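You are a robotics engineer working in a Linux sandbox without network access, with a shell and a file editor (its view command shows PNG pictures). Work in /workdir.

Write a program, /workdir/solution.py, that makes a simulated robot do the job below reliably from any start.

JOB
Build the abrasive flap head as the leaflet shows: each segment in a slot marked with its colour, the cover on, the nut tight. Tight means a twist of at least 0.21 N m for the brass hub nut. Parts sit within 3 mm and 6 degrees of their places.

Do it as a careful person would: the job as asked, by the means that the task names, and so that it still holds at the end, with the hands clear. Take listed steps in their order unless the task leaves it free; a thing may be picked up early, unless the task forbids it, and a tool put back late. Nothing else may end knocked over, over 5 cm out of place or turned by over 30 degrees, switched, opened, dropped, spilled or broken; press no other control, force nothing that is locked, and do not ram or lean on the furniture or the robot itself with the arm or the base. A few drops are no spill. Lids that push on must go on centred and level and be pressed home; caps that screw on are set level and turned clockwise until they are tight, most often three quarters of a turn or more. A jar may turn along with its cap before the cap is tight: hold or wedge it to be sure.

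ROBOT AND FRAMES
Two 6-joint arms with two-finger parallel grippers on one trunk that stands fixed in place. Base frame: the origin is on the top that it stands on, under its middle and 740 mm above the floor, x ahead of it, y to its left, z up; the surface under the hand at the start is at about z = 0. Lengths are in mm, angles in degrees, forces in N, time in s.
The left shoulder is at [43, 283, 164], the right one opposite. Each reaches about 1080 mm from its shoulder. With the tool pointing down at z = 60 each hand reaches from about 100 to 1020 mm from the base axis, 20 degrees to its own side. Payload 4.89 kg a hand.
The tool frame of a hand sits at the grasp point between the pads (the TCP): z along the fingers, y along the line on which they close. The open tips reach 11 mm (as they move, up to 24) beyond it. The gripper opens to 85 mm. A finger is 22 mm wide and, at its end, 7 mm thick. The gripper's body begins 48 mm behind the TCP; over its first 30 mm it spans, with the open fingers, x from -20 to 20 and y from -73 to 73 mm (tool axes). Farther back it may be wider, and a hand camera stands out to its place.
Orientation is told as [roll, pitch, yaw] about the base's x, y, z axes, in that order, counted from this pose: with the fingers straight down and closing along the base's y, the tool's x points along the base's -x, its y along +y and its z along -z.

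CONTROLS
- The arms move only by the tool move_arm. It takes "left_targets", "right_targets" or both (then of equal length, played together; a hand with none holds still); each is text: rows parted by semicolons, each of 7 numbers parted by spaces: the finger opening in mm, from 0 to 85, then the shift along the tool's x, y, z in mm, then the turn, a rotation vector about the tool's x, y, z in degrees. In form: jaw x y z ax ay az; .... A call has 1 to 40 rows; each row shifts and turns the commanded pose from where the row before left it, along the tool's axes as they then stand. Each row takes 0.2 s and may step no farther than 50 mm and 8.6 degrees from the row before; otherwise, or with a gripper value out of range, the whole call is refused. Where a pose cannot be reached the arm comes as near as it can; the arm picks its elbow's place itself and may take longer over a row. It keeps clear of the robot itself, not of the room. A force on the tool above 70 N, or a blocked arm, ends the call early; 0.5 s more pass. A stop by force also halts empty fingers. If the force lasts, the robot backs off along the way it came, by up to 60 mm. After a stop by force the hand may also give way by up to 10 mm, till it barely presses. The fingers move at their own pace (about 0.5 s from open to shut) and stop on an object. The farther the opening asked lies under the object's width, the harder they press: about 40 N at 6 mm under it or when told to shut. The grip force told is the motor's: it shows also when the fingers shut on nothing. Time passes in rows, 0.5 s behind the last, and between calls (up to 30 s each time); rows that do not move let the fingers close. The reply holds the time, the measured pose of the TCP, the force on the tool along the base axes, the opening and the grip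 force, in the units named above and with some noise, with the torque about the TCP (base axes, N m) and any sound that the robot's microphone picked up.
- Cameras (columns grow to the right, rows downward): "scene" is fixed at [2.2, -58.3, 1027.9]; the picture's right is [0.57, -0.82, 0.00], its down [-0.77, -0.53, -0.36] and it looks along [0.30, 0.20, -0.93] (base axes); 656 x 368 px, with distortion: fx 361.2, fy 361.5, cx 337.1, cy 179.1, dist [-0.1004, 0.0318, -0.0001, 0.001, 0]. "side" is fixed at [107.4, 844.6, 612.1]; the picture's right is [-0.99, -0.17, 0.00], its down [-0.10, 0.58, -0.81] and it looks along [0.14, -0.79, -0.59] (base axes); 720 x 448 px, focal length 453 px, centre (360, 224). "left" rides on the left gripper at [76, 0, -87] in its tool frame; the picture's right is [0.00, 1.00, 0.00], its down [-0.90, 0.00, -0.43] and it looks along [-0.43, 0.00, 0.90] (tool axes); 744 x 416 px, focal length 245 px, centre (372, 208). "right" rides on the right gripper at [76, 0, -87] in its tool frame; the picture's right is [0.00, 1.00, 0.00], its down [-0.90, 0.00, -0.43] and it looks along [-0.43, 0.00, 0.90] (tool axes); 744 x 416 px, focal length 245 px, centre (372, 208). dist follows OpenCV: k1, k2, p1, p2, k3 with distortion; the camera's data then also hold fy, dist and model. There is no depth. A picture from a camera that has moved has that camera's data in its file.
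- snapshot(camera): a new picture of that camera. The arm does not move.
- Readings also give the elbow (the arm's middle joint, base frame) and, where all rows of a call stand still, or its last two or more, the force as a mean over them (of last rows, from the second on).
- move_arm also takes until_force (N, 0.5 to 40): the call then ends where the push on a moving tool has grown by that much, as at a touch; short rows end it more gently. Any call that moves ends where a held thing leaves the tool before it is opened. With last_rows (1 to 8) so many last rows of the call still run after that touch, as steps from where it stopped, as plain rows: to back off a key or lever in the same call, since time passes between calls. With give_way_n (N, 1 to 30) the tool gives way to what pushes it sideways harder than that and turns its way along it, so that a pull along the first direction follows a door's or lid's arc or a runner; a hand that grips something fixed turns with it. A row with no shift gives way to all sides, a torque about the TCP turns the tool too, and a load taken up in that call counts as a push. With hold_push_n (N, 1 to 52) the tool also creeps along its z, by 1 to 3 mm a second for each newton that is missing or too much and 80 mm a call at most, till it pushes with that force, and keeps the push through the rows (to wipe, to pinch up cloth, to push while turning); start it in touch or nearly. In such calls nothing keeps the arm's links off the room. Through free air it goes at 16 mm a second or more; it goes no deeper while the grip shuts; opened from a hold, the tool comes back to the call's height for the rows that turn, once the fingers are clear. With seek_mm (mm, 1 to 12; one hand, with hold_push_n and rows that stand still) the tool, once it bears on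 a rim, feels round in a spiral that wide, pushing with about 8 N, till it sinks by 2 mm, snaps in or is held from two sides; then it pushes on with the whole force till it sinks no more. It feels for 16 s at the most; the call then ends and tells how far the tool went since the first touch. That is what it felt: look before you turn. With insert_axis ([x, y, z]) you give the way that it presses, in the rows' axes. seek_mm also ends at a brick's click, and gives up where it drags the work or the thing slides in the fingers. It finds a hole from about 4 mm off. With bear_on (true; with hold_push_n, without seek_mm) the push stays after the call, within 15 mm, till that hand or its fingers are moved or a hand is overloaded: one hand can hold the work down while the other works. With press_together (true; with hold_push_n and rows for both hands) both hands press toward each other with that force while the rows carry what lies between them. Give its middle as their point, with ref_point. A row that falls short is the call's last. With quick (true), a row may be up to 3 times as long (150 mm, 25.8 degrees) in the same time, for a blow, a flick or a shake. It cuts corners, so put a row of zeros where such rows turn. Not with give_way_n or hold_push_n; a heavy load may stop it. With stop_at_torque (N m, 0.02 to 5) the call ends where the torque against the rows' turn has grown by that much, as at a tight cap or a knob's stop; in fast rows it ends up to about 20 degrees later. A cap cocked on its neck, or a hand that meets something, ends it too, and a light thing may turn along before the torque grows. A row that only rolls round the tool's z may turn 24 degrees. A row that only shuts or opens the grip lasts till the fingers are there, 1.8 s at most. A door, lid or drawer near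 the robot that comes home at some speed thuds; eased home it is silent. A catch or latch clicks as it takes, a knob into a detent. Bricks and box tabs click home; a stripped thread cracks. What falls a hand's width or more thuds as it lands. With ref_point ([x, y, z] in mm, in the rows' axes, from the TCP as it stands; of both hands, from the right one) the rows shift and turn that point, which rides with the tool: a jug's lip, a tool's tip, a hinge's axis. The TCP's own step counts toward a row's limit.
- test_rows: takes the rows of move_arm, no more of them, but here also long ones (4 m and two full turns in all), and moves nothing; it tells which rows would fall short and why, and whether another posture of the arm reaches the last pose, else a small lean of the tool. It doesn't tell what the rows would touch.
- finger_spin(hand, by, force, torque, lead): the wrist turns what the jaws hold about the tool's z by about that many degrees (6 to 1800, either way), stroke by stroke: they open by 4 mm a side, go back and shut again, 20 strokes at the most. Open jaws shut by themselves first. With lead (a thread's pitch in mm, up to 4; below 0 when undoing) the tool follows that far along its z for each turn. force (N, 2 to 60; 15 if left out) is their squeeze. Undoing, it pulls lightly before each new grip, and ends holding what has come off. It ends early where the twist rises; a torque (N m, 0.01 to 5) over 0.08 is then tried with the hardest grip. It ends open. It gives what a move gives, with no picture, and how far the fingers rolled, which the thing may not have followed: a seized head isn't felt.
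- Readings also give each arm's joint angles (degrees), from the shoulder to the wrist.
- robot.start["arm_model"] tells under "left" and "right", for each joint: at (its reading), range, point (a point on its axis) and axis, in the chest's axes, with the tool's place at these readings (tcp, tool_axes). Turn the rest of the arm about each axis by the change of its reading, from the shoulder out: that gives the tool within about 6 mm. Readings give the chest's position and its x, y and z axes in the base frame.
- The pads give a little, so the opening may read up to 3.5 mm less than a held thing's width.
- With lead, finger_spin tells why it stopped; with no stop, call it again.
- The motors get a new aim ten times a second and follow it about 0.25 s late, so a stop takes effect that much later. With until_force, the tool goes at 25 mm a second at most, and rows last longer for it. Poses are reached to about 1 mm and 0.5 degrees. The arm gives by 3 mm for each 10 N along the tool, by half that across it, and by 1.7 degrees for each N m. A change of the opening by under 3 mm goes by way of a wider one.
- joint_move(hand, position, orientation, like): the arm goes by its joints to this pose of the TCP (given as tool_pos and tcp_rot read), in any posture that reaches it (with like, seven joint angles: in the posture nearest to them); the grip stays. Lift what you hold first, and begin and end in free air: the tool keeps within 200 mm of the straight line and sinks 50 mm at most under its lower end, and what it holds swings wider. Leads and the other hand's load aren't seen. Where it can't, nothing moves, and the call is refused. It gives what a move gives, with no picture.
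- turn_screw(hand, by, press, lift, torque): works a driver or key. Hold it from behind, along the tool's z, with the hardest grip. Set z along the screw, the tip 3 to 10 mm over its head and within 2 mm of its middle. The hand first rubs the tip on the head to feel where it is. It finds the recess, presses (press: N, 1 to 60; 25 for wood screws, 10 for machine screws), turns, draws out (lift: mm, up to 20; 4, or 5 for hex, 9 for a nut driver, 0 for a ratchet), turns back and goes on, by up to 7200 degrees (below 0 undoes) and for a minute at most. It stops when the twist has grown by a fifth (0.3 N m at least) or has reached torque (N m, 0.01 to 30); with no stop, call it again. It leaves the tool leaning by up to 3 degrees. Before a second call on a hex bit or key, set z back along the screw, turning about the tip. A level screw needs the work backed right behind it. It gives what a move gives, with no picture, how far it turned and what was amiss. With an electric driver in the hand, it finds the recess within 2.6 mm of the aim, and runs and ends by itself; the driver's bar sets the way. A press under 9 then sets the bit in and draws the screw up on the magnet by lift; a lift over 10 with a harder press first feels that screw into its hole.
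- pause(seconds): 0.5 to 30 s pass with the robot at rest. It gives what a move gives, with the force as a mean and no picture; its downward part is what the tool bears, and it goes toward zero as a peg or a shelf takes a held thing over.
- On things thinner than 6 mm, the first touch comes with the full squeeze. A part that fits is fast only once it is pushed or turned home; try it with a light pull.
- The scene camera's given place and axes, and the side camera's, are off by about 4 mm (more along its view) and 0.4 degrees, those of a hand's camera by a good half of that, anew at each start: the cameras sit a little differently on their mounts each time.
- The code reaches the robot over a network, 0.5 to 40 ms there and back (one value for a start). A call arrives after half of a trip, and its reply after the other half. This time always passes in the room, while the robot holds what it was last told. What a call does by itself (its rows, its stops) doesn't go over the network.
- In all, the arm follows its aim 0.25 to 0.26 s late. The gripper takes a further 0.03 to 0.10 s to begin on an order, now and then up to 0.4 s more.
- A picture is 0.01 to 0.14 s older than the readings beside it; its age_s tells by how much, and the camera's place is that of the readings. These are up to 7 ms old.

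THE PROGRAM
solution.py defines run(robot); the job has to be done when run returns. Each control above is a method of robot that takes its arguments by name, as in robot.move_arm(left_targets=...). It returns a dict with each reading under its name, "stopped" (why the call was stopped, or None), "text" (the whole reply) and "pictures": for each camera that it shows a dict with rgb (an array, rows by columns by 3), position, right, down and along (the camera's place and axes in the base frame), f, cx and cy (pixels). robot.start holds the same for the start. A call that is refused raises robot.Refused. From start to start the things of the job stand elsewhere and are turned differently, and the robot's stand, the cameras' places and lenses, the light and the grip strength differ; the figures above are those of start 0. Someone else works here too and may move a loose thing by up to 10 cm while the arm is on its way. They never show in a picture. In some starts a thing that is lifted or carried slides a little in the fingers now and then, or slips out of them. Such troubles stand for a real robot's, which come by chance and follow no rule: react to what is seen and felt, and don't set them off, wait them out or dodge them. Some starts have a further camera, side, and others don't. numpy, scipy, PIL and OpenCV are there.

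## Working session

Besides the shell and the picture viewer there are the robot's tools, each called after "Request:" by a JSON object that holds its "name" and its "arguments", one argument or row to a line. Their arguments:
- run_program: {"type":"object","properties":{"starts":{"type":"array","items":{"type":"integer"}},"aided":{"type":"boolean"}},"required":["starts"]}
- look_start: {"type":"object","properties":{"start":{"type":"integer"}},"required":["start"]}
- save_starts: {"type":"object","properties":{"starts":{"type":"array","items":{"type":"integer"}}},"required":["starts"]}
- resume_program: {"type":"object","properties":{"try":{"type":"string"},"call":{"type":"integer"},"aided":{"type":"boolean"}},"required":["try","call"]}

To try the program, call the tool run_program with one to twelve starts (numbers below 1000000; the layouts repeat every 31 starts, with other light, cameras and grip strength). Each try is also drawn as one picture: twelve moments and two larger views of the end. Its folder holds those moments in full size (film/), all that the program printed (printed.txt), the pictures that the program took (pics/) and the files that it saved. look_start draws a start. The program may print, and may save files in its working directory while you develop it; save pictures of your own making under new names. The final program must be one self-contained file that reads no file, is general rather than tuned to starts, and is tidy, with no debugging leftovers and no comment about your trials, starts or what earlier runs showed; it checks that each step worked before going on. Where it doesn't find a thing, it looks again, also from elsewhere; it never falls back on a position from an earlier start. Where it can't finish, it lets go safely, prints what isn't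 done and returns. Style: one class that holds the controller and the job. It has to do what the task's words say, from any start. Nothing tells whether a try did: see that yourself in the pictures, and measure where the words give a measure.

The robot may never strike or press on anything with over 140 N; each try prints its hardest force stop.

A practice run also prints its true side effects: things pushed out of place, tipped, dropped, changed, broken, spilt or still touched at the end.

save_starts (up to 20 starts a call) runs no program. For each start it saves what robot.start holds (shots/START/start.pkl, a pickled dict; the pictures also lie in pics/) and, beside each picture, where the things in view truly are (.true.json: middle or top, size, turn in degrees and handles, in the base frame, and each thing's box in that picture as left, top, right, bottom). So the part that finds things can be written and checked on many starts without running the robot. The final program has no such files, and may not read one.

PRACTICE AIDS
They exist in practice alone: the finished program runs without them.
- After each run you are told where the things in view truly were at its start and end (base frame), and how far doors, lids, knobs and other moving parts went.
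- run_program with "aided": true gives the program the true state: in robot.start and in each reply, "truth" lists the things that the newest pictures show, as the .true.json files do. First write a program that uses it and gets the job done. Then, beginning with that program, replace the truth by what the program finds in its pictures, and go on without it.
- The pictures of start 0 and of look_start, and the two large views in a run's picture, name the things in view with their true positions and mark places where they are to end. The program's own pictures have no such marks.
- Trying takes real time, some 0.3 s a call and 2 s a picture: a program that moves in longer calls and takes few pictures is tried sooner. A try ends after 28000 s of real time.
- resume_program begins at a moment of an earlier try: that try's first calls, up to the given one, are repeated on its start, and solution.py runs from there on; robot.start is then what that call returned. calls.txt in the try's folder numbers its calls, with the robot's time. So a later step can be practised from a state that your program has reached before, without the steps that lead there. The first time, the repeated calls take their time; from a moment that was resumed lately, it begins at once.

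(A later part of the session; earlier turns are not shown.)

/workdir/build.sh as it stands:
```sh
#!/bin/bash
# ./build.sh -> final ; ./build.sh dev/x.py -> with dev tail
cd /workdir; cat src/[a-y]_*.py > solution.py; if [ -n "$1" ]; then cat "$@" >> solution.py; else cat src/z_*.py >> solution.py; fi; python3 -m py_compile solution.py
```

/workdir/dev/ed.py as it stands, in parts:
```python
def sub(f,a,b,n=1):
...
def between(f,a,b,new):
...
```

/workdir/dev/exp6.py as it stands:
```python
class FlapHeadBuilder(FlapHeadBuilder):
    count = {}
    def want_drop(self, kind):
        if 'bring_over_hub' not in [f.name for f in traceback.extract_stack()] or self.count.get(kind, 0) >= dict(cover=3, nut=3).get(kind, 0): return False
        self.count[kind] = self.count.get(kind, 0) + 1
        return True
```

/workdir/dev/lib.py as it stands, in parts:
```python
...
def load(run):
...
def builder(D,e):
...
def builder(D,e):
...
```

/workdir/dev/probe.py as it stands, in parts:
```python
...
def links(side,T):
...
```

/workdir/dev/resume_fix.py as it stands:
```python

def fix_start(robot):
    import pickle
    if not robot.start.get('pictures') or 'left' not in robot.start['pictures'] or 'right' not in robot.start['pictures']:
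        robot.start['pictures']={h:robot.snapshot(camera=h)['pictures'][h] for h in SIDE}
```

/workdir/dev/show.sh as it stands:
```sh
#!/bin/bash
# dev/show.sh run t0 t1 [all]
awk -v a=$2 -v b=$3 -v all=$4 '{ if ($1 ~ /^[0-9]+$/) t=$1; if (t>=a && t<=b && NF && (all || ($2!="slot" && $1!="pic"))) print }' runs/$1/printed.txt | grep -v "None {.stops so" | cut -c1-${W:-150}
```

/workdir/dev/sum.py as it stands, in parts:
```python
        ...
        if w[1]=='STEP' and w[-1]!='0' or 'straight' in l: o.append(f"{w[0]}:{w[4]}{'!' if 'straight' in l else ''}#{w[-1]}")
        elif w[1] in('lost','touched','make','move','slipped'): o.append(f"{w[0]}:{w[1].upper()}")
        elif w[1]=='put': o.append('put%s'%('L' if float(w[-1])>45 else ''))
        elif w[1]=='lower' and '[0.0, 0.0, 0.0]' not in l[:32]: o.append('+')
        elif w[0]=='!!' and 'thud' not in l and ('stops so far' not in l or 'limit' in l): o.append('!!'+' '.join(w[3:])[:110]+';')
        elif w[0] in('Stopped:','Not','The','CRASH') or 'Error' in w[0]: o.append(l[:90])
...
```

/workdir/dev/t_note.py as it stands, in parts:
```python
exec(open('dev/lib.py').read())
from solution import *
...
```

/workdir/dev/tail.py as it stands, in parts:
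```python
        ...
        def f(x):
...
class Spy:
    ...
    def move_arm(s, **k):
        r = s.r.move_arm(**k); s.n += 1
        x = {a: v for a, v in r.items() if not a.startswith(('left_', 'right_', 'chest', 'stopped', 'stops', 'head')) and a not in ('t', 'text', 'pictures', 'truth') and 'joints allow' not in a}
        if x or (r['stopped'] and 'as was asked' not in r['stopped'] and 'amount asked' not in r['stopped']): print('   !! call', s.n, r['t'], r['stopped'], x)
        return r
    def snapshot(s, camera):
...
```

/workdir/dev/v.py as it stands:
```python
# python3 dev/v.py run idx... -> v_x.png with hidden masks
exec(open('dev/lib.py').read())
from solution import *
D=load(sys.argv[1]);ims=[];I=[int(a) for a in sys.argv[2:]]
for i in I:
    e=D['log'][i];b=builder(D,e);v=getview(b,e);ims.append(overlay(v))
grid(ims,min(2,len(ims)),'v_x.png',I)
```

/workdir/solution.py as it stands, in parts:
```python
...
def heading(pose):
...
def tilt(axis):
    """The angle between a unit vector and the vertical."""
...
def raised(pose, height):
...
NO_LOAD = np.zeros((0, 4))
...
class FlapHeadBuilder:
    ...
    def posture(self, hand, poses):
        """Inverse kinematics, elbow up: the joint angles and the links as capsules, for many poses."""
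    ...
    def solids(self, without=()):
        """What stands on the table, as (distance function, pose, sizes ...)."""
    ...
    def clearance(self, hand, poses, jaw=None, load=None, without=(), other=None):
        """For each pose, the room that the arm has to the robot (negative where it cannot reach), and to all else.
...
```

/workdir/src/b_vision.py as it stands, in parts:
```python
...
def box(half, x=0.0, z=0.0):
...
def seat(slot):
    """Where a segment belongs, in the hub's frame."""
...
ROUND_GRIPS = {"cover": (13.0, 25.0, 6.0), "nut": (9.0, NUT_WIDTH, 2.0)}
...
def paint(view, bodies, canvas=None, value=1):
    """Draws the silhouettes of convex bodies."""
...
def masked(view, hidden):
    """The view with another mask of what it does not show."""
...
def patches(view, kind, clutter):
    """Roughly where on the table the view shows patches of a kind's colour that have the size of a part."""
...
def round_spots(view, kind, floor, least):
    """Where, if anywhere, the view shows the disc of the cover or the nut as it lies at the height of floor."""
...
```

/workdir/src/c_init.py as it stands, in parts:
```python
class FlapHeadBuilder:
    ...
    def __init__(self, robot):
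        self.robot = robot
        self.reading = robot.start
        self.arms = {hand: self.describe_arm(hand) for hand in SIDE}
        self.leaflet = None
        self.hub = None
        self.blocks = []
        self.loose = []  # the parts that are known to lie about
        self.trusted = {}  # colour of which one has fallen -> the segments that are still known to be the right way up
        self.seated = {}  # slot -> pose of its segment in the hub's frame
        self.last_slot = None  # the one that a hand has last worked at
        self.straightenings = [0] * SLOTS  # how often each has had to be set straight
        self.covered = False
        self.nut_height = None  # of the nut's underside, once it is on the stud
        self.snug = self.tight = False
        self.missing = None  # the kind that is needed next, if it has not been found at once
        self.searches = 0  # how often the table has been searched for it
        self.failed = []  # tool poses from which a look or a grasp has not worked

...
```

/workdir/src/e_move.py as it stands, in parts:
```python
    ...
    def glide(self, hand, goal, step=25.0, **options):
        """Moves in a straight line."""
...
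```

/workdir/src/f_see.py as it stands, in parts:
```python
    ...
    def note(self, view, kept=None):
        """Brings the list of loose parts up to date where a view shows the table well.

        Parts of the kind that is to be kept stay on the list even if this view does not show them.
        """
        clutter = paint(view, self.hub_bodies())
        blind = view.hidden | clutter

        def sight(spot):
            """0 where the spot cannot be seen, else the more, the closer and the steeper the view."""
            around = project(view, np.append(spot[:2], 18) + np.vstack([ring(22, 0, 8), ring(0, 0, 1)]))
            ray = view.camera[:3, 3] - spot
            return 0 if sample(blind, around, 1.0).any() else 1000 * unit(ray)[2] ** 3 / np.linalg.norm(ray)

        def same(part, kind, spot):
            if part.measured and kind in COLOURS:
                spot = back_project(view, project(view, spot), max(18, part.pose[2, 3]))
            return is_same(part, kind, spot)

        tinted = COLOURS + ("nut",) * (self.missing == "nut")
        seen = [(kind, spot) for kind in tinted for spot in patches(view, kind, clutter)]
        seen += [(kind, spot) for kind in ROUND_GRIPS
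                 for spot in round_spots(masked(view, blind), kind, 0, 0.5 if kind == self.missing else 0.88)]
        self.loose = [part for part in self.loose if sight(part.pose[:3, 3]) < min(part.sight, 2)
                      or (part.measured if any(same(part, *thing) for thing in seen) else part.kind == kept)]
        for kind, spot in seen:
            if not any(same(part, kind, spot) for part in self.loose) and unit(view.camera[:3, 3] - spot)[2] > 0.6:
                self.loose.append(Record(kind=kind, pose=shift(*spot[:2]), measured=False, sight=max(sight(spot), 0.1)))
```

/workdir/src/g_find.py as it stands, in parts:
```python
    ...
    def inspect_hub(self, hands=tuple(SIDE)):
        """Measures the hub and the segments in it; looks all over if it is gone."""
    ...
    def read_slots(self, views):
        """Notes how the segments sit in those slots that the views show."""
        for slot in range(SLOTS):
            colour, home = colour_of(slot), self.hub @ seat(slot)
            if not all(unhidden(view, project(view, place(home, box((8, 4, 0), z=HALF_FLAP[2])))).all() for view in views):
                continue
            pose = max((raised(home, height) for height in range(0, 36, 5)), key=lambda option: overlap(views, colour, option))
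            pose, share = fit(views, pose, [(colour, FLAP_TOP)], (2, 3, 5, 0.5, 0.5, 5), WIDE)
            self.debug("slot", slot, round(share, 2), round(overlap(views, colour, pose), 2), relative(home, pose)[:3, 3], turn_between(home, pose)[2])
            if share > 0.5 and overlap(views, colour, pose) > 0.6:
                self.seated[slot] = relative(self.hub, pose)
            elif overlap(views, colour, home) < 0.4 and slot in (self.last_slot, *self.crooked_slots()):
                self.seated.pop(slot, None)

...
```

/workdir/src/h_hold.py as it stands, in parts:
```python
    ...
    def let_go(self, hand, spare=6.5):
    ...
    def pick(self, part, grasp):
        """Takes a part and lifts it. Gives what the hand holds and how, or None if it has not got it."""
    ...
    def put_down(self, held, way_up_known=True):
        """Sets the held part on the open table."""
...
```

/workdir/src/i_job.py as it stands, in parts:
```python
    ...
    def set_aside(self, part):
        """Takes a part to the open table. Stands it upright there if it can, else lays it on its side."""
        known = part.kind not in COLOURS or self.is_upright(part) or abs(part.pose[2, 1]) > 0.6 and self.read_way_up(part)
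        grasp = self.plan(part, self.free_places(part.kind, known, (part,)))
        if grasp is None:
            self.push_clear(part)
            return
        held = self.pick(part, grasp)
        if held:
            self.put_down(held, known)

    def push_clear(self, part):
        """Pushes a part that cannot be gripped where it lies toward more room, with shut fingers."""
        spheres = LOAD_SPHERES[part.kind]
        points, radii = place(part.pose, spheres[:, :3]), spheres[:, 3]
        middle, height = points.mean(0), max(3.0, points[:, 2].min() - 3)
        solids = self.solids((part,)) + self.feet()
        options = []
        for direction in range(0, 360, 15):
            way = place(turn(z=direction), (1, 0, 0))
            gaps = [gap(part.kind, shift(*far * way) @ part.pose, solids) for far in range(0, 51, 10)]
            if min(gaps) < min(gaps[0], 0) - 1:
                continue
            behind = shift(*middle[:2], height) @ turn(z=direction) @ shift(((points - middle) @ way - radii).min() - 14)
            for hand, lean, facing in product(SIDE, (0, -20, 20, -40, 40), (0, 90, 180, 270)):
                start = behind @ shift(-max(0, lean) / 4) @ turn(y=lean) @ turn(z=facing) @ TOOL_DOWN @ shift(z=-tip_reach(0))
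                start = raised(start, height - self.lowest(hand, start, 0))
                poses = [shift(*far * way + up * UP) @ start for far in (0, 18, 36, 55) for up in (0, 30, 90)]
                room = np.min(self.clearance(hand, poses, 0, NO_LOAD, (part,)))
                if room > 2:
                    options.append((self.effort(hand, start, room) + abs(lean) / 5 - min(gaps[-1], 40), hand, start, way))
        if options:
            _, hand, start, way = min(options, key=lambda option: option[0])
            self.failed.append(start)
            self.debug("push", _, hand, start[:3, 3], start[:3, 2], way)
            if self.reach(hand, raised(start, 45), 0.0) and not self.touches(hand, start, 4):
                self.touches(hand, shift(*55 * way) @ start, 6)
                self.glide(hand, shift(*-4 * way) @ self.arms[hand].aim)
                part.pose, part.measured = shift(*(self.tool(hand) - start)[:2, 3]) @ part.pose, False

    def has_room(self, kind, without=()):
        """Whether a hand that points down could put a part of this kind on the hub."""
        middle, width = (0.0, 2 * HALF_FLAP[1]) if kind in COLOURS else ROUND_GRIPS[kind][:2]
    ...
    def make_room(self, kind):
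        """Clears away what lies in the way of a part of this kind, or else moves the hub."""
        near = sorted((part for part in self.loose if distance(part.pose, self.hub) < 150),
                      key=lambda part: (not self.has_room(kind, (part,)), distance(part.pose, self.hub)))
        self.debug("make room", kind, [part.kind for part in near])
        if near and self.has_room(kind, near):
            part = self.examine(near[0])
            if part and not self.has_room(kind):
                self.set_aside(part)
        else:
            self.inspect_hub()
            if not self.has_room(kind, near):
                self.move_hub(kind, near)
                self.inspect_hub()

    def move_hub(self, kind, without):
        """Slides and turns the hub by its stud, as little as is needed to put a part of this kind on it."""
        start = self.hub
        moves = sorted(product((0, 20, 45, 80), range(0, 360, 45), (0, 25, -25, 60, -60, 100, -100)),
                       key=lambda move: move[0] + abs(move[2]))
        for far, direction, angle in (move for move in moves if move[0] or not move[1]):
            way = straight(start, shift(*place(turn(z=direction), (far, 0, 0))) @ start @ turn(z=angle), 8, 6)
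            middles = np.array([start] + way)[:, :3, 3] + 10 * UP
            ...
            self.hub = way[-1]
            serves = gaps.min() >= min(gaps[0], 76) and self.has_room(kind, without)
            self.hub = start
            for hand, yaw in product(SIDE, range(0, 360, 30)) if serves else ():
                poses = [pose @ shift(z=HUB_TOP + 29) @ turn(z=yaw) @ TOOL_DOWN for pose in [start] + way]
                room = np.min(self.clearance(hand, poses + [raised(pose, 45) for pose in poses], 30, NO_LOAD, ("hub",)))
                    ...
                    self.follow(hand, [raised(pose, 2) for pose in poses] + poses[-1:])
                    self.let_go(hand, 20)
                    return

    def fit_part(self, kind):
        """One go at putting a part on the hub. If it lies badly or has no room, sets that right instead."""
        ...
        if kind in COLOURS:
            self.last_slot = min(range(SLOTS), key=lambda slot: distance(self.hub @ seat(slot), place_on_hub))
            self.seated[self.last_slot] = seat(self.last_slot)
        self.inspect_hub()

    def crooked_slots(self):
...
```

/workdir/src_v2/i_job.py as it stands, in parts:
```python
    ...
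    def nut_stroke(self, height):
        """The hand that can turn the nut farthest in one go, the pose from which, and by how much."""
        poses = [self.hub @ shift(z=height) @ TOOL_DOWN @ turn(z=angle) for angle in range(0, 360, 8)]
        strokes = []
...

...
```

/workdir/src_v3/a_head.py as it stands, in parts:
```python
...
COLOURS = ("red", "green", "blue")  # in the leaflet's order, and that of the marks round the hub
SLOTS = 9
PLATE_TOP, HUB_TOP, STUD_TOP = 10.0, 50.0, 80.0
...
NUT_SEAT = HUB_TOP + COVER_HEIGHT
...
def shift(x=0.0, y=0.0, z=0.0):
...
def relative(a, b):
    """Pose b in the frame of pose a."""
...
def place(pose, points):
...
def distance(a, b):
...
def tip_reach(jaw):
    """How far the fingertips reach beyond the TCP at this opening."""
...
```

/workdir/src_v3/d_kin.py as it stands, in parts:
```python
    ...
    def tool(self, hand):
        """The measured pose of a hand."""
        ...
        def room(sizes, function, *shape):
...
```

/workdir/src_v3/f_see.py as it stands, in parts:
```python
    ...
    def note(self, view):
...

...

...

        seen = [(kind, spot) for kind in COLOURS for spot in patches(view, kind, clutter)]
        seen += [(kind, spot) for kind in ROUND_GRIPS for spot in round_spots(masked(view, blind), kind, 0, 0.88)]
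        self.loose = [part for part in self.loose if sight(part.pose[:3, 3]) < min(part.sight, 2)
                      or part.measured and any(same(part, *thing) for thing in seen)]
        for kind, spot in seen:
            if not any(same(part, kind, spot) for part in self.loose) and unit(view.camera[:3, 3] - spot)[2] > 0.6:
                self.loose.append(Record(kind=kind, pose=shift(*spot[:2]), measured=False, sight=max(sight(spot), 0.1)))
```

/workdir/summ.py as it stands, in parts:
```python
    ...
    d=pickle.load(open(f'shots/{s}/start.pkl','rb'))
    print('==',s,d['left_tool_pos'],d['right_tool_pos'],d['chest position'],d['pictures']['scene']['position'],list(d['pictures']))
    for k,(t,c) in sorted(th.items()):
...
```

```bash
cd /workdir && python3 - <<'E'
exec(open('dev/ed.py').read())
sub('c_init.py',"        self.last_slot = None  # the one that a hand has last worked at\n","        self.unconfirmed = set()  # slots whose segments have not yet been seen in them\n")
sub('g_find.py','''                self.seated[slot] = relative(self.hub, pose)
''','''                self.seated[slot] = relative(self.hub, pose)
                self.unconfirmed.discard(slot)
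''')
sub('g_find.py',"(self.last_slot, *self.crooked_slots())","(*self.unconfirmed, *self.crooked_slots())")
sub('i_job.py',"""            self.last_slot = min(range(SLOTS), key=lambda slot: distance(self.hub @ seat(slot), place_on_hub))
            self.seated[self.last_slot] = seat(self.last_slot)
""","""            slot = min(range(SLOTS), key=lambda slot: distance(self.hub @ seat(slot), place_on_hub))
            self.seated[slot] = seat(slot)
            self.unconfirmed.add(slot)
""")
between('f_see.py','        tinted = COLOURS','        self.loose = [part for','''        seen = [(kind, spot) for kind in COLOURS for spot in patches(view, kind, clutter)]
        seen += [(kind, spot) for kind in ROUND_GRIPS for spot in round_spots(masked(view, blind), kind, 0, 0.88)]
        if self.missing in ROUND_GRIPS:
            explained = paint(view, [place(block.pose, box((block.length / 2 + 4, 39, 10), z=10)) for block in self.blocks], blind.copy())
            seen += [(self.missing, spot) for spot in round_spots(masked(view, explained), self.missing, 0, 0.45)]
''')
sub('f_see.py','''        self.loose = [part for part in self.loose if sight''','''            seen += [("nut", spot) for spot in patches(view, "nut", explained) if self.missing == "nut"]
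        self.loose = [part for part in self.loose if sight''')
sub('i_job.py','''        if grasp is None:
            self.push_clear(part)
            return
        held = self.pick(part, grasp)
        if held:
            self.put_down(held, known)
''','''        if grasp:
            held = self.pick(part, grasp)
            if held:
                self.put_down(held, known)
        elif not self.push_clear(part) and distance(part.pose, self.hub) < 110:
            self.inspect_hub()
            self.move_hub(lambda: distance(part.pose, self.hub) > 130)
''')
sub('i_job.py','toward more room, with shut fingers."""','toward more room. Tells whether there was a way to."""')
sub('i_job.py',''' @ part.pose, False

''',''' @ part.pose, False
        return bool(options)

''')
sub('i_job.py','''                self.move_hub(kind, near)
                self.inspect_hub()
''','''                self.move_hub(lambda: self.has_room(kind, near))
''')
sub('i_job.py','def move_hub(self, kind, without):','def move_hub(self, is_good):')
sub('i_job.py','as little as is needed to put a part of this kind on it.','as little as is needed for its place to pass the test.')
sub('i_job.py','and self.has_room(kind, without)\n','and is_good()\n')
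sub('i_job.py','''        start = self.hub
''','''        start, height = self.hub, (NUT_SEAT if self.covered else HUB_TOP) + 3 + tip_reach(8)
''')
sub('i_job.py','shift(z=HUB_TOP + 29)','shift(z=height)')
sub('i_job.py','''                    self.let_go(hand, 20)
''','''                    self.let_go(hand, 20)
                    self.hub = way[-1]
                    self.inspect_hub()
''')
E
sed -i 's/cover=3, nut=3/cover=2, nut=3/' dev/exp6.py; ./build.sh dev/tail.py dev/slip.py dev/exp6.py; grep -n "self.hub = way" -B8 -A3 src/i_job.py | tail -16; grep -n "self.hub = \|let_go(hand, 20)" -A1 src_v3/i_job.py
```

```text
73-            middles = np.array([start] + way)[:, :3, 3] + 10 * UP
74-            gaps = np.min([function(middles, *shape) for function, *shape in self.solids(("hub",))], axis=0)
75:            self.hub = way[-1]
76-            serves = gaps.min() >= min(gaps[0], 76) and is_good()
77-            self.hub = start
78-            for hand, yaw in product(SIDE, range(0, 360, 30)) if serves else ():
79-                poses = [pose @ shift(z=height) @ turn(z=yaw) @ TOOL_DOWN for pose in [start] + way]
80-                room = np.min(self.clearance(hand, poses + [raised(pose, 45) for pose in poses], 30, NO_LOAD, ("hub",)))
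81-                if room > 8 and self.reach(hand, raised(poses[0], 40), 30.0) and self.close_on(hand, poses[0], 8):
82-                    self.debug("move hub", far, direction, angle, hand, yaw)
83-                    self.follow(hand, [raised(pose, 2) for pose in poses] + poses[-1:])
84-                    self.let_go(hand, 20)
85:                    self.hub = way[-1]
86-                    self.inspect_hub()
87-                    return
88-
74:            self.hub = way[-1]
75-            serves = gaps.min() >= min(gaps[0], 76) and self.has_room(kind, without)
76:            self.hub = start
77-            for hand, yaw in product(SIDE, range(0, 360, 30)) if serves else ():
--
83:                    self.let_go(hand, 20)
84-                    return
```

Request:
{"name": "run_program", "arguments": {
  "starts": [16,17,19,23],
  "aided": true
}}

```text
start 16: the program ran to its end; ended at 1865 s after 895 calls; force stops 0; side effects: none; picture: runs/028_start16/film.png
truly, at the start (base frame, mm): slotted hub middle [330.0, 67.0, 40.0], turned -172.0 degrees; coarse abrasive segment middle [183.0, 350.0, 20.0], turned 30.0 degrees; medium abrasive segment middle [366.0, -74.0, 20.0], turned -34.0 degrees; fine abrasive segment middle [119.0, 130.0, 20.0], turned 80.0 degrees; coarse abrasive segment middle [108.0, -158.0, 20.0], turned 167.0 degrees; medium abrasive segment middle [319.0, 210.0, 20.0], turned 56.0 degrees; fine abrasive segment middle [230.0, -19.0, 20.0], turned 92.0 degrees; coarse abrasive segment middle [126.0, 4.0, 20.0], turned 17.0 degrees; medium abrasive segment middle [254.0, -195.0, 20.0], turned -164.0 degrees; fine abrasive segment middle [306.0, -156.0, 20.0], turned -11.0 degrees; hub cover middle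 [301.0, -300.0, 8.0], turned 94.0 degrees; brass hub nut middle [249.0, -101.0, 9.0], turned -124.0 degrees; flap head leaflet middle [548.0, -32.0, 133.0], turned -84.0 degrees
truly, at the end (base frame, mm):

start 17: the program ran to its end; ended at 1403 s after 859 calls; force stops 0; side effects: none; picture: runs/028_start17/film.png
truly, at the start (base frame, mm): slotted hub middle [260.0, -90.0, 40.0], turned -90.0 degrees; coarse abrasive segment middle [180.0, -164.0, 20.0], turned -73.0 degrees; medium abrasive segment middle [392.0, 14.0, 20.0], turned 135.0 degrees; fine abrasive segment middle [295.0, 294.0, 20.0], turned -103.0 degrees; coarse abrasive segment middle [274.0, -303.0, 27.0], turned 23.0 degrees; medium abrasive segment middle [390.0, 187.0, 20.0], turned -129.0 degrees; fine abrasive segment middle [261.0, 11.0, 20.0], turned -122.0 degrees; coarse abrasive segment middle [191.0, 263.0, 6.0], turned -33.0 degrees; medium abrasive segment middle [398.0, -171.0, 20.0], turned 179.0 degrees; fine abrasive segment middle [147.0, -283.0, 20.0], turned 1.0 degrees; hub cover middle [349.0, -364.0, 8.0], turned -63.0 degrees; brass hub nut middle [268.0, -221.0, 9.0], turned 70.0 degrees; flap head leaflet middle [577.0, -32.0, 133.0], turned -79.0 degrees
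truly, at the end (base frame, mm): slotted hub middle [260.0, -89.0, 40.0], turned -90.0 degrees; coarse abrasive segment middle [216.0, -90.0, 30.0], turned -180.0 degrees; medium abrasive segment middle [252.0, -47.0, 30.0], turned 101.0 degrees; fine abrasive segment middle [252.0, -132.0, 30.0], turned -101.0 degrees; coarse abrasive segment middle [282.0, -127.0, 30.0], turned -60.0 degrees; medium abrasive segment middle [226.0, -118.0, 30.0], turned -141.0 degrees; fine abrasive segment middle [225.0, -61.0, 30.0], turned 143.0 degrees; coarse abrasive segment middle [281.0, -52.0, 30.0], turned 60.0 degrees; medium abrasive segment middle [301.0, -105.0, 30.0], turned -21.0 degrees; fine abrasive segment middle [302.0, -75.0, 30.0], turned 19.0 degrees; hub cover middle [260.0, -90.0, 58.0], turned -79.0 degrees; brass hub nut middle [260.0, -89.0, 75.0], turned -135.0 degrees

start 19: the program ran to its end; ended at 1542 s after 877 calls; force stops 0; side effects: none; picture: runs/028_start19/film.png
truly, at the start (base frame, mm): slotted hub middle [240.0, -74.0, 40.0], turned 90.0 degrees; coarse abrasive segment middle [339.0, 276.0, 20.0], turned -15.0 degrees; medium abrasive segment middle [160.0, 340.0, 20.0], turned 75.0 degrees; fine abrasive segment middle [135.0, 76.0, 20.0], turned -45.0 degrees; coarse abrasive segment middle [396.0, -92.0, 20.0], turned -65.0 degrees; medium abrasive segment middle [324.0, 334.0, 20.0], turned -55.0 degrees; fine abrasive segment middle [397.0, 21.0, 20.0], turned 79.0 degrees; coarse abrasive segment middle [376.0, 164.0, 20.0], turned 171.0 degrees; medium abrasive segment middle [190.0, -163.0, 20.0], turned 27.0 degrees; fine abrasive segment middle [282.0, -227.0, 20.0], turned 73.0 degrees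; hub cover middle [352.0, -215.0, 8.0], turned 58.0 degrees; brass hub nut middle [343.0, 4.0, 9.0], turned 130.0 degrees; flap head leaflet middle [573.0, -83.0, 133.0], turned -90.0 degrees; ribbed block middle [230.0, -270.0, 10.0], turned -90.0 degrees
truly, at the end (base frame, mm): slotted hub middle [240.0, 6.0, 40.0], turned 90.0 degrees; coarse abrasive segment middle [219.0, 44.0, 30.0], turned 120.0 degrees; medium abrasive segment middle [248.0, -38.0, 30.0], turned -80.0 degrees; fine abrasive segment middle [248.0, 49.0, 30.0], turned 81.0 degrees; coarse abrasive segment middle [284.0, 5.0, 30.0], turned 0.0 degrees; medium abrasive segment middle [275.0, 34.0, 30.0], turned 40.0 degrees; fine abrasive segment middle [274.0, -23.0, 30.0], turned -40.0 degrees; coarse abrasive segment middle [218.0, -33.0, 30.0], turned -120.0 degrees; medium abrasive segment middle [198.0, 21.0, 30.0], turned 160.0 degrees; fine abrasive segment middle [199.0, -10.0, 30.0], turned -160.0 degrees; hub cover middle [241.0, 6.0, 58.0], turned 138.0 degrees; brass hub nut middle [282.0, -138.0, 9.0], turned -50.0 degrees

start 23: the program ran to its end; ended at 1346 s after 814 calls; force stops 0; side effects: none; picture: runs/028_start23/film.png
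truly, at the start (base frame, mm): slotted hub middle [369.0, -104.0, 40.0], turned -158.0 degrees; coarse abrasive segment middle [295.0, 233.0, 20.0], turned 171.0 degrees; medium abrasive segment middle [374.0, 39.0, 20.0], turned 8.0 degrees; fine abrasive segment middle [106.0, 221.0, 6.0], turned 94.0 degrees; coarse abrasive segment middle [231.0, -95.0, 20.0], turned -177.0 degrees; medium abrasive segment middle [322.0, 361.0, 20.0], turned 0.0 degrees; fine abrasive segment middle [346.0, -285.0, 20.0], turned -74.0 degrees; coarse abrasive segment middle [410.0, 99.0, 20.0], turned 150.0 degrees; medium abrasive segment middle [173.0, 1.0, 20.0], turned 117.0 degrees; fine abrasive segment middle [258.0, -235.0, 32.0], turned -8.0 degrees; hub cover middle [136.0, -159.0, 8.0], turned 147.0 degrees; brass hub nut middle [351.0, 91.0, 9.0], turned 8.0 degrees; flap head leaflet middle [607.0, 8.0, 133.0], turned -85.0 degrees; ribbed block middle [182.0, 198.0, 10.0], turned -82.0 degrees; ribbed block middle [235.0, -236.0, 10.0], turned -89.0 degrees; brass stop peg middle [350.0, -880.0, 39.0], turned 90.0 degrees
truly, at the end (base frame, mm): slotted hub middle [355.0, -87.0, 40.0], turned -159.0 degrees; coarse abrasive segment middle [397.0, -96.0, 30.0], turned -14.0 degrees; medium abrasive segment middle [357.0, -131.0, 30.0], turned -85.0 degrees; fine abrasive segment middle [368.0, -45.0, 30.0], turned 76.0 degrees; coarse abrasive segment middle [329.0, -122.0, 30.0], turned -122.0 degrees; medium abrasive segment middle [394.0, -66.0, 30.0], turned 24.0 degrees; fine abrasive segment middle [311.0, -93.0, 30.0], turned -178.0 degrees; coarse abrasive segment middle [340.0, -44.0, 30.0], turned 106.0 degrees; medium abrasive segment middle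 [315.0, -68.0, 30.0], turned 158.0 degrees; fine abrasive segment middle [384.0, -122.0, 30.0], turned -51.0 degrees; hub cover middle [354.0, -87.0, 58.0], turned -127.0 degrees; brass hub nut middle [505.0, -113.0, 16.0], turned -173.0 degrees
```

```bash
cd /workdir; python3 dev/sum.py 028; for s in 16 17 19 23; do echo == $s; grep DROP runs/028_start$s/printed.txt | cut -c1-120; done; tail -c 3200 runs/028_start16/printed.txt | grep -v "^ *$" | grep -v slot | tail -6 | cut -c1-200
```

```text
028_start16 215:TOUCHED 296:TOUCHED 500:cover#1 551:cover#2 593:cover#3 putL 655:cover#4 697:cover#5 763:cover#6 putL 837:cover#7 862:TOUCHED 927:red!#1 947:TOUCHED 966:nut#2 putL 1007:nut#3 1034:nut#4 putL 1107:nut#5 1173:nut#6 1203:nut#7 1238:nut#8 1294:nut#9 1329:nut#10 1360:nut#11 1419:nut#12 putL 1478:nut#13 1504:nut#14 put 1579:nut#15 putL 1632:nut#16 1660:TOUCHED put 1678:nut#17 1710:TOUCHED 1746:nut#18 1777:TOUCHED putL 1792:nut#19 1841:TOUCHED putL Not done: put the nut on, run the nut down, tighten the nut
028_start17 173:TOUCHED 174:red#1 199:TOUCHED putL 220:red#2 put 284:red#3 put 324:red#4 698:cover#1 748:cover#2 804:TOUCHED 833:nut#1 putL 895:nut#2 929:TOUCHED put !!947.4 stopped in row 12 (left hand): the arm was blocked (forearm on something outside); the commanded pose is; !!948.5 None {'hardest press of base, trunk or arm so far': '90 N'}; !!949.7 None {'hardest press of base, trunk or arm so far': '90 N'}; 950:nut#3 !!952.8 None {'hardest press of base, trunk or arm so far': '90 N'}; !!954.4 None {'hardest press of base, trunk or arm so far': '90 N'}; !!957.5 None {'hardest press of base, trunk or arm so far': '90 N'}; !!960.6 None {'hardest press of base, trunk or arm so far': '90 N'}; !!961.3 None {'hardest press of base, trunk or arm so far': '90 N'}; !!962.1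 None {'hardest press of base, trunk or arm so far': '90 N'}; !!962.9 None {'hardest press of base, trunk or arm so far': '90 N'}; !
028_start19 put !!318.0 stopped in row 7 (left hand): the held thing left the tool; the commanded pose is now the measured one {; 334:green#1 366:green#2 put 423:green#3 + 644:cover#1 697:cover#2 putL 757:cover#3 843:green!#1 857:TOUCHED 867:nut#2 895:nut#3 919:nut#4 943:nut#5 992:nut#6 1015:nut#7 1034:nut#8 1080:nut#9 putL 1130:nut#10 1146:nut#11 1212:nut#12 1236:nut#13 putL 1296:nut#14 1332:nut#15 put !!1369.5 stopped in row 16 (right hand): the held thing left the tool; the commanded pose is now the measured on; 1395:nut#16 1441:green!#17 1486:blue!#18 1506:nut#19 1530:MOVE Not done: put the nut on, run the nut down, tighten the nut
028_start23 82:TOUCHED put 324:green#1 putL 522:blue#1 put 584:blue#2 + 653:TOUCHED 683:cover#1 708:TOUCHED putL 724:cover#2 770:cover#3 putL 848:cover#4 869:TOUCHED 906:green!#5 941:TOUCHED 950:blue!#6 982:cover#7 1004:TOUCHED put 1020:cover#8 1125:nut#1 Stopped: the hub cannot be seen Not done: put the nut on, run the nut down, tighten the nut
== 16
476 DROP cover [306.9, -8.5, 132.8] {(316.0, -87.0, 8.0, 0)}
520 DROP cover [335.4, 31.7, 136.3] {(352.0, -53.0, 8.0, 180)}
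905 DROP nut [349.7, 115.5, 141.7] {(303.0, -25.0, 9.0, 180)}
1715 DROP nut [261.2, -26.2, 130.2] {(185.0, -83.0, 9.0, 180)}
== 17
675 DROP cover [284.6, -240.1, 135.8] {(298.0, -265.0, 8.0, 0)}
719 DROP cover [281.7, -220.1, 130.8] {(300.0, -251.0, 8.0, 0)}
810 DROP nut [271.4, -167.9, 132.2] {(264.0, -233.0, 9.0, 180)}
971 DROP nut [274.0, -141.2, 140.5] {(482.0, -244.0, 16.0, 90)}
1096 DROP nut [233.3, -138.0, 139.1] {(359.0, -182.0, 9.0, 0)}
== 19
622 DROP cover [307.1, -185.2, 130.2] {(324.0, -197.0, 8.0, 0)}
665 DROP cover [232.9, -137.3, 142.4] {(276.0, -195.0, 14.0, 144)}
820 DROP nut [211.4, -122.8, 142.1] {(337.0, -32.0, 9.0, 180)}
1413 DROP nut [238.9, -127.1, 136.9] {(283.0, -137.0, 9.0, 0)}
== 23
659 DROP cover [285.8, -150.1, 132.0] {(277.0, -99.0, 8.0, 180)}
874 DROP cover [311.4, -112.0, 139.9] {(292.0, -51.0, 25.0, 42)}
1103 DROP nut [340.2, -58.2, 134.0] {(346.0, 30.0, 9.0, 0)}
1837 pre 0.54 [-0.41, 0.27, -0.0]
1841 touched [-0.74, -0.67, 1.06]
1843 closed 30.60 40.80 [-1.1, 0.3, 0.9] [-1.01, -0.92, -0.94]
1846 put down 262.93 [340.0, -115.0, 18.0] 180.00
1859 down 1.47
Not done: put the nut on, run the nut down, tighten the nut
```

```bash
cd /workdir && sed -i "s/'stops', 'head'/'stops', 'hardest', 'head'/" dev/tail.py; sed -i "s/'stops so far' not in l or 'limit' in l/' so far' not in l or 'limit' in l or 'blocked' in l/; s/('lost','touched',/('lost',/" dev/sum.py; sed -i 's/grep -v "None {.stops so"/grep -vE "None ..(stops|hardest)"/' dev/show.sh; W=330 dev/show.sh 028_start17 833 958 | grep -v " hub "; echo; dev/show.sh 028_start23 1100 1260 all | awk '$2!="slot" && $7!="survey"' | cut -c1-130 | head -70
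```

```text
833 nut 0.21 [0.57, -0.09, 60.6] 0.50
833 cover False True
833 STEP put the nut on 1
837 measure nut 0.96 True [263.44, -233.33, 18.89] -176 177
837 pick left nut 32.00 50.00 38.60 [274.26, -232.54, 26.2] slant 41.67 [-0.71, 0.0, 0.71]
871 pre 0.54 [0.06, 0.03, 0.0]
876 closed 31.90 38.00 [0.4, -0.4, 0.6] [0.78, 0.72, -1.77]
879 put down 173.97 [340.0, 80.0, 13.54] 75.00
892 down 0.16
895 STEP put the nut on 2
905 measure nut 0.93 True [332.75, 81.22, 15.77] -32 90
905 pick left nut 32.00 50.00 26.93 [321.81, 60.77, 28.92] slant 30.26 [-0.5, -0.0, -0.87]
925 pre 0.64 [-0.0, 0.44, -0.87]
929 touched [-0.48, 0.14, 1.16]
931 closed 31.50 37.70 [-0.1, 0.1, 0.1] [-0.98, 0.34, -0.51]
934 put down 28.99 [340.0, 80.0, 0.0] 0.00
   !! call 577 947.4 stopped in row 12 (left hand): the arm was blocked (forearm on something outside); the commanded pose is now the measured one {'the left forearm leant on something, up to 93 N': '', 'hardest press of base, trunk or arm so far': '90 N'}
947 down 22.23
950 STEP put the nut on 3
954 measure nut 1.02 True [340.48, 80.89, -0.0] 0 0
954 pick left nut 32.00 50.00 9.64 [340.48, 80.89, 25.26] slant 0.00 [0.0, 1.0, 0.0]

1103 DROP nut [340.2, -58.2, 134.0] {(346.0, 30.0, 9.0, 0)}
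Looking again: a part has slipped out of the fingers
   pic 149 call 657 right inspect_hub views_of
   pic 150 call 659 right inspect_hub views_of
1125 hub 0.83 [-0.15, -0.5] 0.01
1125 hub 0.78 [0.04, 0.25] 0.03
1125 nut 0.18 [-0.32, -0.67, 60.41] 0.52
1125 cover False True
1125 STEP put the nut on 1
   pic 151 call 661 right examine views_of
   pic 152 call 663 right examine views_of
1129 measure nut 1.10 True [346.21, 30.1, -0.0] 0 0
1129 pick right nut 32.00 50.00 10.54 [346.21, 30.1, 25.26] slant 0.00 [-0.71, -0.71, 0.0]
   pic 153 call 667 right fit_part pick
1136 pre 0.90 [-0.72, -0.66, 0.0]
1142 closed 30.80 42.20 [-0.8, 0.3, -1.2] [0.37, -1.8, -0.94]
   pic 154 call 676 right fit_part bring_over_hub
1147 hub 0.87 [-0.15, 0.19] 0.02
1147 grip 0.27 1.08
1155 lower [0.0, 0.0, 0.0] 7.61 [-2.9, 1.6, -0.2] [0.1, 0.1]
   pic 155 call 687 right inspect_hub views_of
   pic 156 call 689 right inspect_hub views_of
1160 hub 0.32 [17.68, 7.23] -0.14
   pic 163 call 703 right inspect_hub views_of
   pic 164 call 705 right inspect_hub views_of
1185 hub 0.33 [-0.75, -1.57] 0.50
   pic 171 call 719 right inspect_hub views_of
   pic 172 call 721 right inspect_hub views_of
1207 hub 0.34 [-1.04, -1.83] 0.77
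   pic 181 call 739 right inspect_hub views_of
   pic 182 call 741 right inspect_hub views_of
1234 hub 0.34 [-1.3, -1.62] 0.95
Looking again: the hub cannot be seen
   pic 193 call 763 right inspect_hub views_of
   pic 194 call 765 right inspect_hub views_of
```

```bash
cd /workdir && sed -n '680,688p' runs/028_start23/calls.txt | cut -c1-330; python3 dev/v.py 028_start23 154 155; ls runs/028_start17 runs/028_start17/film; sed -n '575,578p' runs/028_start17/calls.txt | cut -c1-300
```

```text
680 1150.8 s move_arm
681 1151.6 s move_arm
682 1153.5 s move_arm
683 1154.6 s move_arm
684 1155.7 s move_arm
685 1156.6 s move_arm
686 1158.3 s move_arm
687 1158.4 s snapshot
688 1160.0 s move_arm
runs/028_start17:
calls.txt
film
film.png
log.pkl
pics
printed.txt
solution.py

runs/028_start17/film:
00_0s.png
01_50s.png
02_97s.png
03_165s.png
04_269s.png
05_417s.png
06_572s.png
07_724s.png
08_859s.png
09_1028s.png
10_1160s.png
11_1403s.png
575 942.2 s move_arm
576 943.7 s move_arm
577 947.4 s move_arm
578 948.5 s move_arm
```

View /workdir/v_x.png

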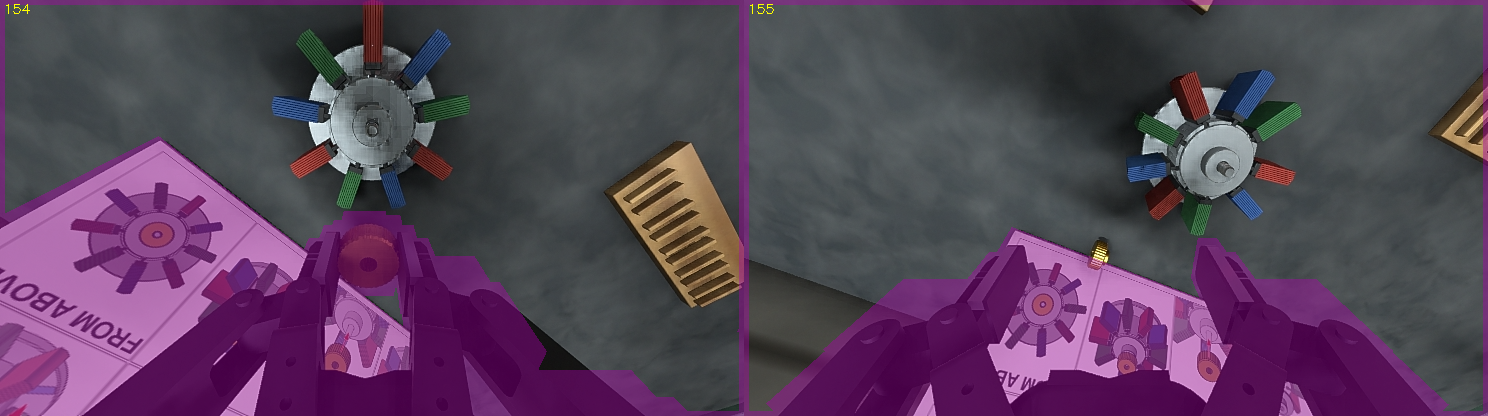

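```bash
cd /workdir && cat > dev/t_x.py <<'E'
exec(open('dev/lib.py').read())
from solution import *
D=load('028_start23');L=D['log']
for i in (154,155): print(L[i]['reading']['right_tool_pos'],L[i]['reading']['right_tcp_rot'],L[i]['state']['hub'][:2,3])
D=load('028_start17');L=D['log']
e=[e for e in L if e['tag'][1]=='pick' and 920<e['reading']['t']<930][0];n=L[L.index(e)+1] if 0 else [x for x in L if x['reading']['t']>948][0]
b=builder(D,n);b.loose=[]
for g in b.failed[-4:]:
    if tilt(-g[:3,2])>45:
        g=raised(g,22);P=b.posture('left',g[None]);print(g[:3,3],g[:3,2],P.angles)
        for a,c,r in P.links: print(a[0],c[0],r,[round(float((f(np.linspace(a[0],c[0],30),*s)-r).min())) for f,*s in b.solids()[:5]])
        print(b.clearance('left',[g],46,NO_LOAD))
print(b.leaflet[:2,3],heading(b.leaflet),n['reading']['right_tool_pos'])
E
./build.sh dev/tail.py; python3 dev/t_x.py; python3 -c "
import cv2;i=cv2.imread('/workdir/runs/028_start17/film/08_859s.png');print(i.shape);cv2.imwrite('/workdir/v_x.png',i)"
```

```text
[405.8, -62.2, 142.6] [0.0, 0.3, 51.1] [ 370.06 -104.  ]
[417.3, -144.5, 156.6] [-0.1, 0.2, 30.0] [ 369.93 -104.21]
[325.85  80.    44.57] [ 0.86 -0.   -0.51] [[  57.64   39.85  144.32  226.62  136.81 -141.44]]
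[ 60.2 420.   14. ] [ 60.2 420.   24. ] 75 [322, 382, 123, 132, 628]
[ 60.2 420.   64. ] [ 60.2 420.  184. ] 62 [330, 400, 142, 150, 643]
[ 28.1  399.66 164.  ] [-73.27 335.44 164.  ] 60 [253, 442, 185, 188, 618]
[-56.37 346.14 164.  ] [ 89.39 116.09 490.27] 54 [241, 475, 208, 210, 557]
[183.15 175.5  490.27] [ 81.79 111.27 490.27] 68 [327, 383, 410, 402, 554]
[200.05 186.2  490.27] [184.77 210.31  99.31] 40 [174, 238, 47, 39, 449]
[201.67 221.01  99.31] [ 83.41 146.08  99.31] 44 [75, 221, 43, 35, 395]
[ 73.55 148.57  92.56] [120.94  73.77 173.55] 44 [45, 328, 46, 42, 343]
[ 99.73  80.   176.9 ] [224.87  80.   103.66] 41 [51, 210, 62, 58, 322]
(array([29.03]), array([34.15]))
[487.42 -48.18] 11.087493344018368 [382.2, -288.0, 520.2]
(400, 640, 3)
```

View /workdir/v_x.png

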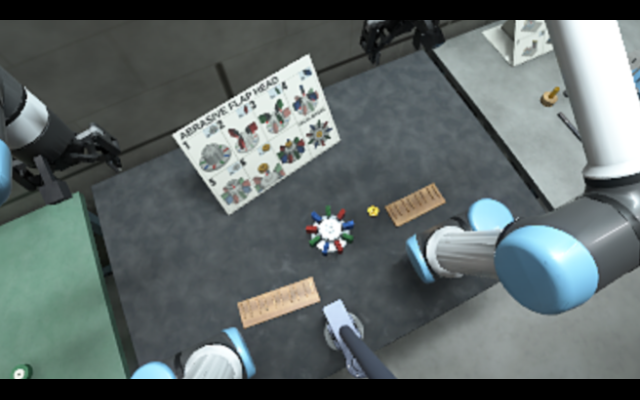

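```bash
cd /workdir && cat > dev/exp7.py <<'E'
def run(robot):
    fix_start(robot); b = FlapHeadBuilder(robot); b.arms['left'].jaw = 0
    print(b.reading['left_tool_pos'], b.reading['left_joint angles'])
    for i in range(18):
        b.glide('left', raised(b.arms['left'].aim, -2)); r = b.reading
        print(r['left_tool_pos'], r['left_joint angles'], r['left_elbow'], r['stopped'], [k for k in r if 'lean' in k], b.posture('left', b.tool('left')[None]).links[6][0].round())
        if r['stopped'] or any('lean' in k for k in r): break
    for c in ('scene', 'side', 'right'):
        try: cv2.imwrite(c + '_x.png', robot.snapshot(camera=c)['pictures'][c]['rgb'][..., ::-1])
        except Exception as e: print(e)
E
./build.sh dev/tail.py dev/resume_fix.py dev/exp7.py
```

```text
(no output)
```

Request:
{"name": "resume_program", "arguments": {
  "try": "028_start17",
  "call": 576,
  "aided": true
}}

```text
start 17: the program ran to its end; ended at 951 s after 15 calls; force stops 0; side effects: flap block a is still touched; flap nut is still touched; picture: runs/029_start17/film.png
truly, at the start (base frame, mm): slotted hub middle [260.0, -90.0, 40.0], turned -90.0 degrees; coarse abrasive segment middle [180.0, -164.0, 20.0], turned -73.0 degrees; medium abrasive segment middle [392.0, 14.0, 20.0], turned 135.0 degrees; fine abrasive segment middle [295.0, 294.0, 20.0], turned -103.0 degrees; coarse abrasive segment middle [274.0, -303.0, 27.0], turned 23.0 degrees; medium abrasive segment middle [390.0, 187.0, 20.0], turned -129.0 degrees; fine abrasive segment middle [261.0, 11.0, 20.0], turned -122.0 degrees; coarse abrasive segment middle [191.0, 263.0, 6.0], turned -33.0 degrees; medium abrasive segment middle [398.0, -171.0, 20.0], turned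 179.0 degrees; fine abrasive segment middle [147.0, -283.0, 20.0], turned 1.0 degrees; hub cover middle [349.0, -364.0, 8.0], turned -63.0 degrees; brass hub nut middle [268.0, -221.0, 9.0], turned 70.0 degrees; flap head leaflet middle [577.0, -32.0, 133.0], turned -79.0 degrees
truly, at the end (base frame, mm): slotted hub middle [260.0, -90.0, 40.0], turned -90.0 degrees; coarse abrasive segment middle [217.0, -90.0, 30.0], turned 180.0 degrees; medium abrasive segment middle [253.0, -47.0, 30.0], turned 100.0 degrees; fine abrasive segment middle [253.0, -133.0, 30.0], turned -100.0 degrees; coarse abrasive segment middle [283.0, -129.0, 30.0], turned -60.0 degrees; medium abrasive segment middle [226.0, -119.0, 30.0], turned -140.0 degrees; fine abrasive segment middle [226.0, -62.0, 30.0], turned 140.0 degrees; coarse abrasive segment middle [282.0, -52.0, 30.0], turned 60.0 degrees; medium abrasive segment middle [301.0, -105.0, 30.0], turned -20.0 degrees; fine abrasive segment middle [303.0, -75.0, 30.0], turned 19.0 degrees; hub cover middle [260.0, -91.0, 58.0], turned -78.0 degrees; brass hub nut middle [340.0, 80.0, 21.0], turned -110.0 degrees; ribbed block middle [147.0, 122.0, 10.0], turned -97.0 degrees; flap head leaflet middle [577.0, -32.0, 133.0], turned -79.0 degrees; ribbed block middle [225.0, -357.0, 10.0], turned -90.0 degrees
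[326.5, 80.7, 50.7] [57.6, 38.4, 0.0, 144.5, 225.2, 137.0, -141.3]
[326.5, 80.8, 50.0] [57.6, 38.6, 0.0, 144.4, 225.4, 137.0, -141.3] [198.9, 191.4, 495.1] None [] [[202. 221. 105.]]
[326.3, 81.1, 47.7] [57.6, 39.1, 0.0, 144.4, 225.8, 137.1, -141.2] [197.2, 189.8, 492.8] None [] [[202. 221. 103.]]
[326.4, 81.0, 45.9] [57.6, 39.5, 0.0, 144.3, 226.1, 137.0, -141.2] [196.8, 190.4, 492.6] None [] [[202. 221. 101.]]
[326.3, 81.1, 43.7] [57.6, 40.0, 0.0, 144.3, 226.5, 137.1, -141.2] [200.2, 186.2, 489.4] None [] [[202. 221.  99.]]
[326.4, 80.9, 41.9] [57.6, 40.4, 0.0, 144.2, 226.8, 137.1, -141.2] [200.1, 185.5, 486.3] None [] [[202. 221.  97.]]
[326.3, 80.9, 40.8] [57.6, 40.7, 0.0, 144.1, 227.1, 137.0, -141.2] [202.2, 183.5, 487.1] None [] [[202. 221.  96.]]
[326.5, 81.0, 38.3] [57.6, 41.2, 0.0, 144.0, 227.5, 137.0, -141.2] [201.7, 178.7, 484.4] None [] [[202. 221.  93.]]
[325.8, 80.0, 36.2] [57.8, 41.7, 0.0, 143.8, 227.7, 137.2, -141.1] [205.9, 175.5, 481.2] None [] [[202. 220.  91.]]
[326.1, 80.1, 34.3] [57.7, 42.1, 0.0, 143.8, 228.1, 137.1, -141.1] [205.6, 175.8, 479.9] None [] [[202. 220.  89.]]
[325.8, 80.0, 33.1] [57.7, 42.4, 0.0, 143.7, 228.4, 137.1, -141.1] [206.9, 175.4, 479.4] None ['the left forearm leant on something, up to 34 N'] [[202. 220.  88.]]
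```

```bash
cd /workdir && ls runs/029_start17 runs/029_start17/film | head -30; python3 - <<'E'
import cv2,numpy as np,os
d='/workdir/runs/029_start17/'
f=cv2.imread(d+'film.png');print(f.shape)
ims=[cv2.imread(d+c+'_x.png') for c in('side','right') if os.path.exists(d+c+'_x.png')]
cv2.imwrite('/workdir/v_x.png',np.vstack([cv2.resize(np.hstack([i[:416] for i in ims]),(1400,int(1400*416/sum(i.shape[1] for i in ims)))),cv2.resize(f[-f.shape[1]*5//16:],(1400,437))]))
E
```

```text
runs/029_start17:
calls.txt
film
film.png
pics
printed.txt
right_x.png
scene_x.png
side_x.png
solution.py

runs/029_start17/film:
00_0s.png
01_39s.png
02_65s.png
03_113s.png
04_165s.png
05_232s.png
06_300s.png
07_417s.png
08_572s.png
09_753s.png
10_859s.png
11_951s.png
(1000, 1280, 3)
```

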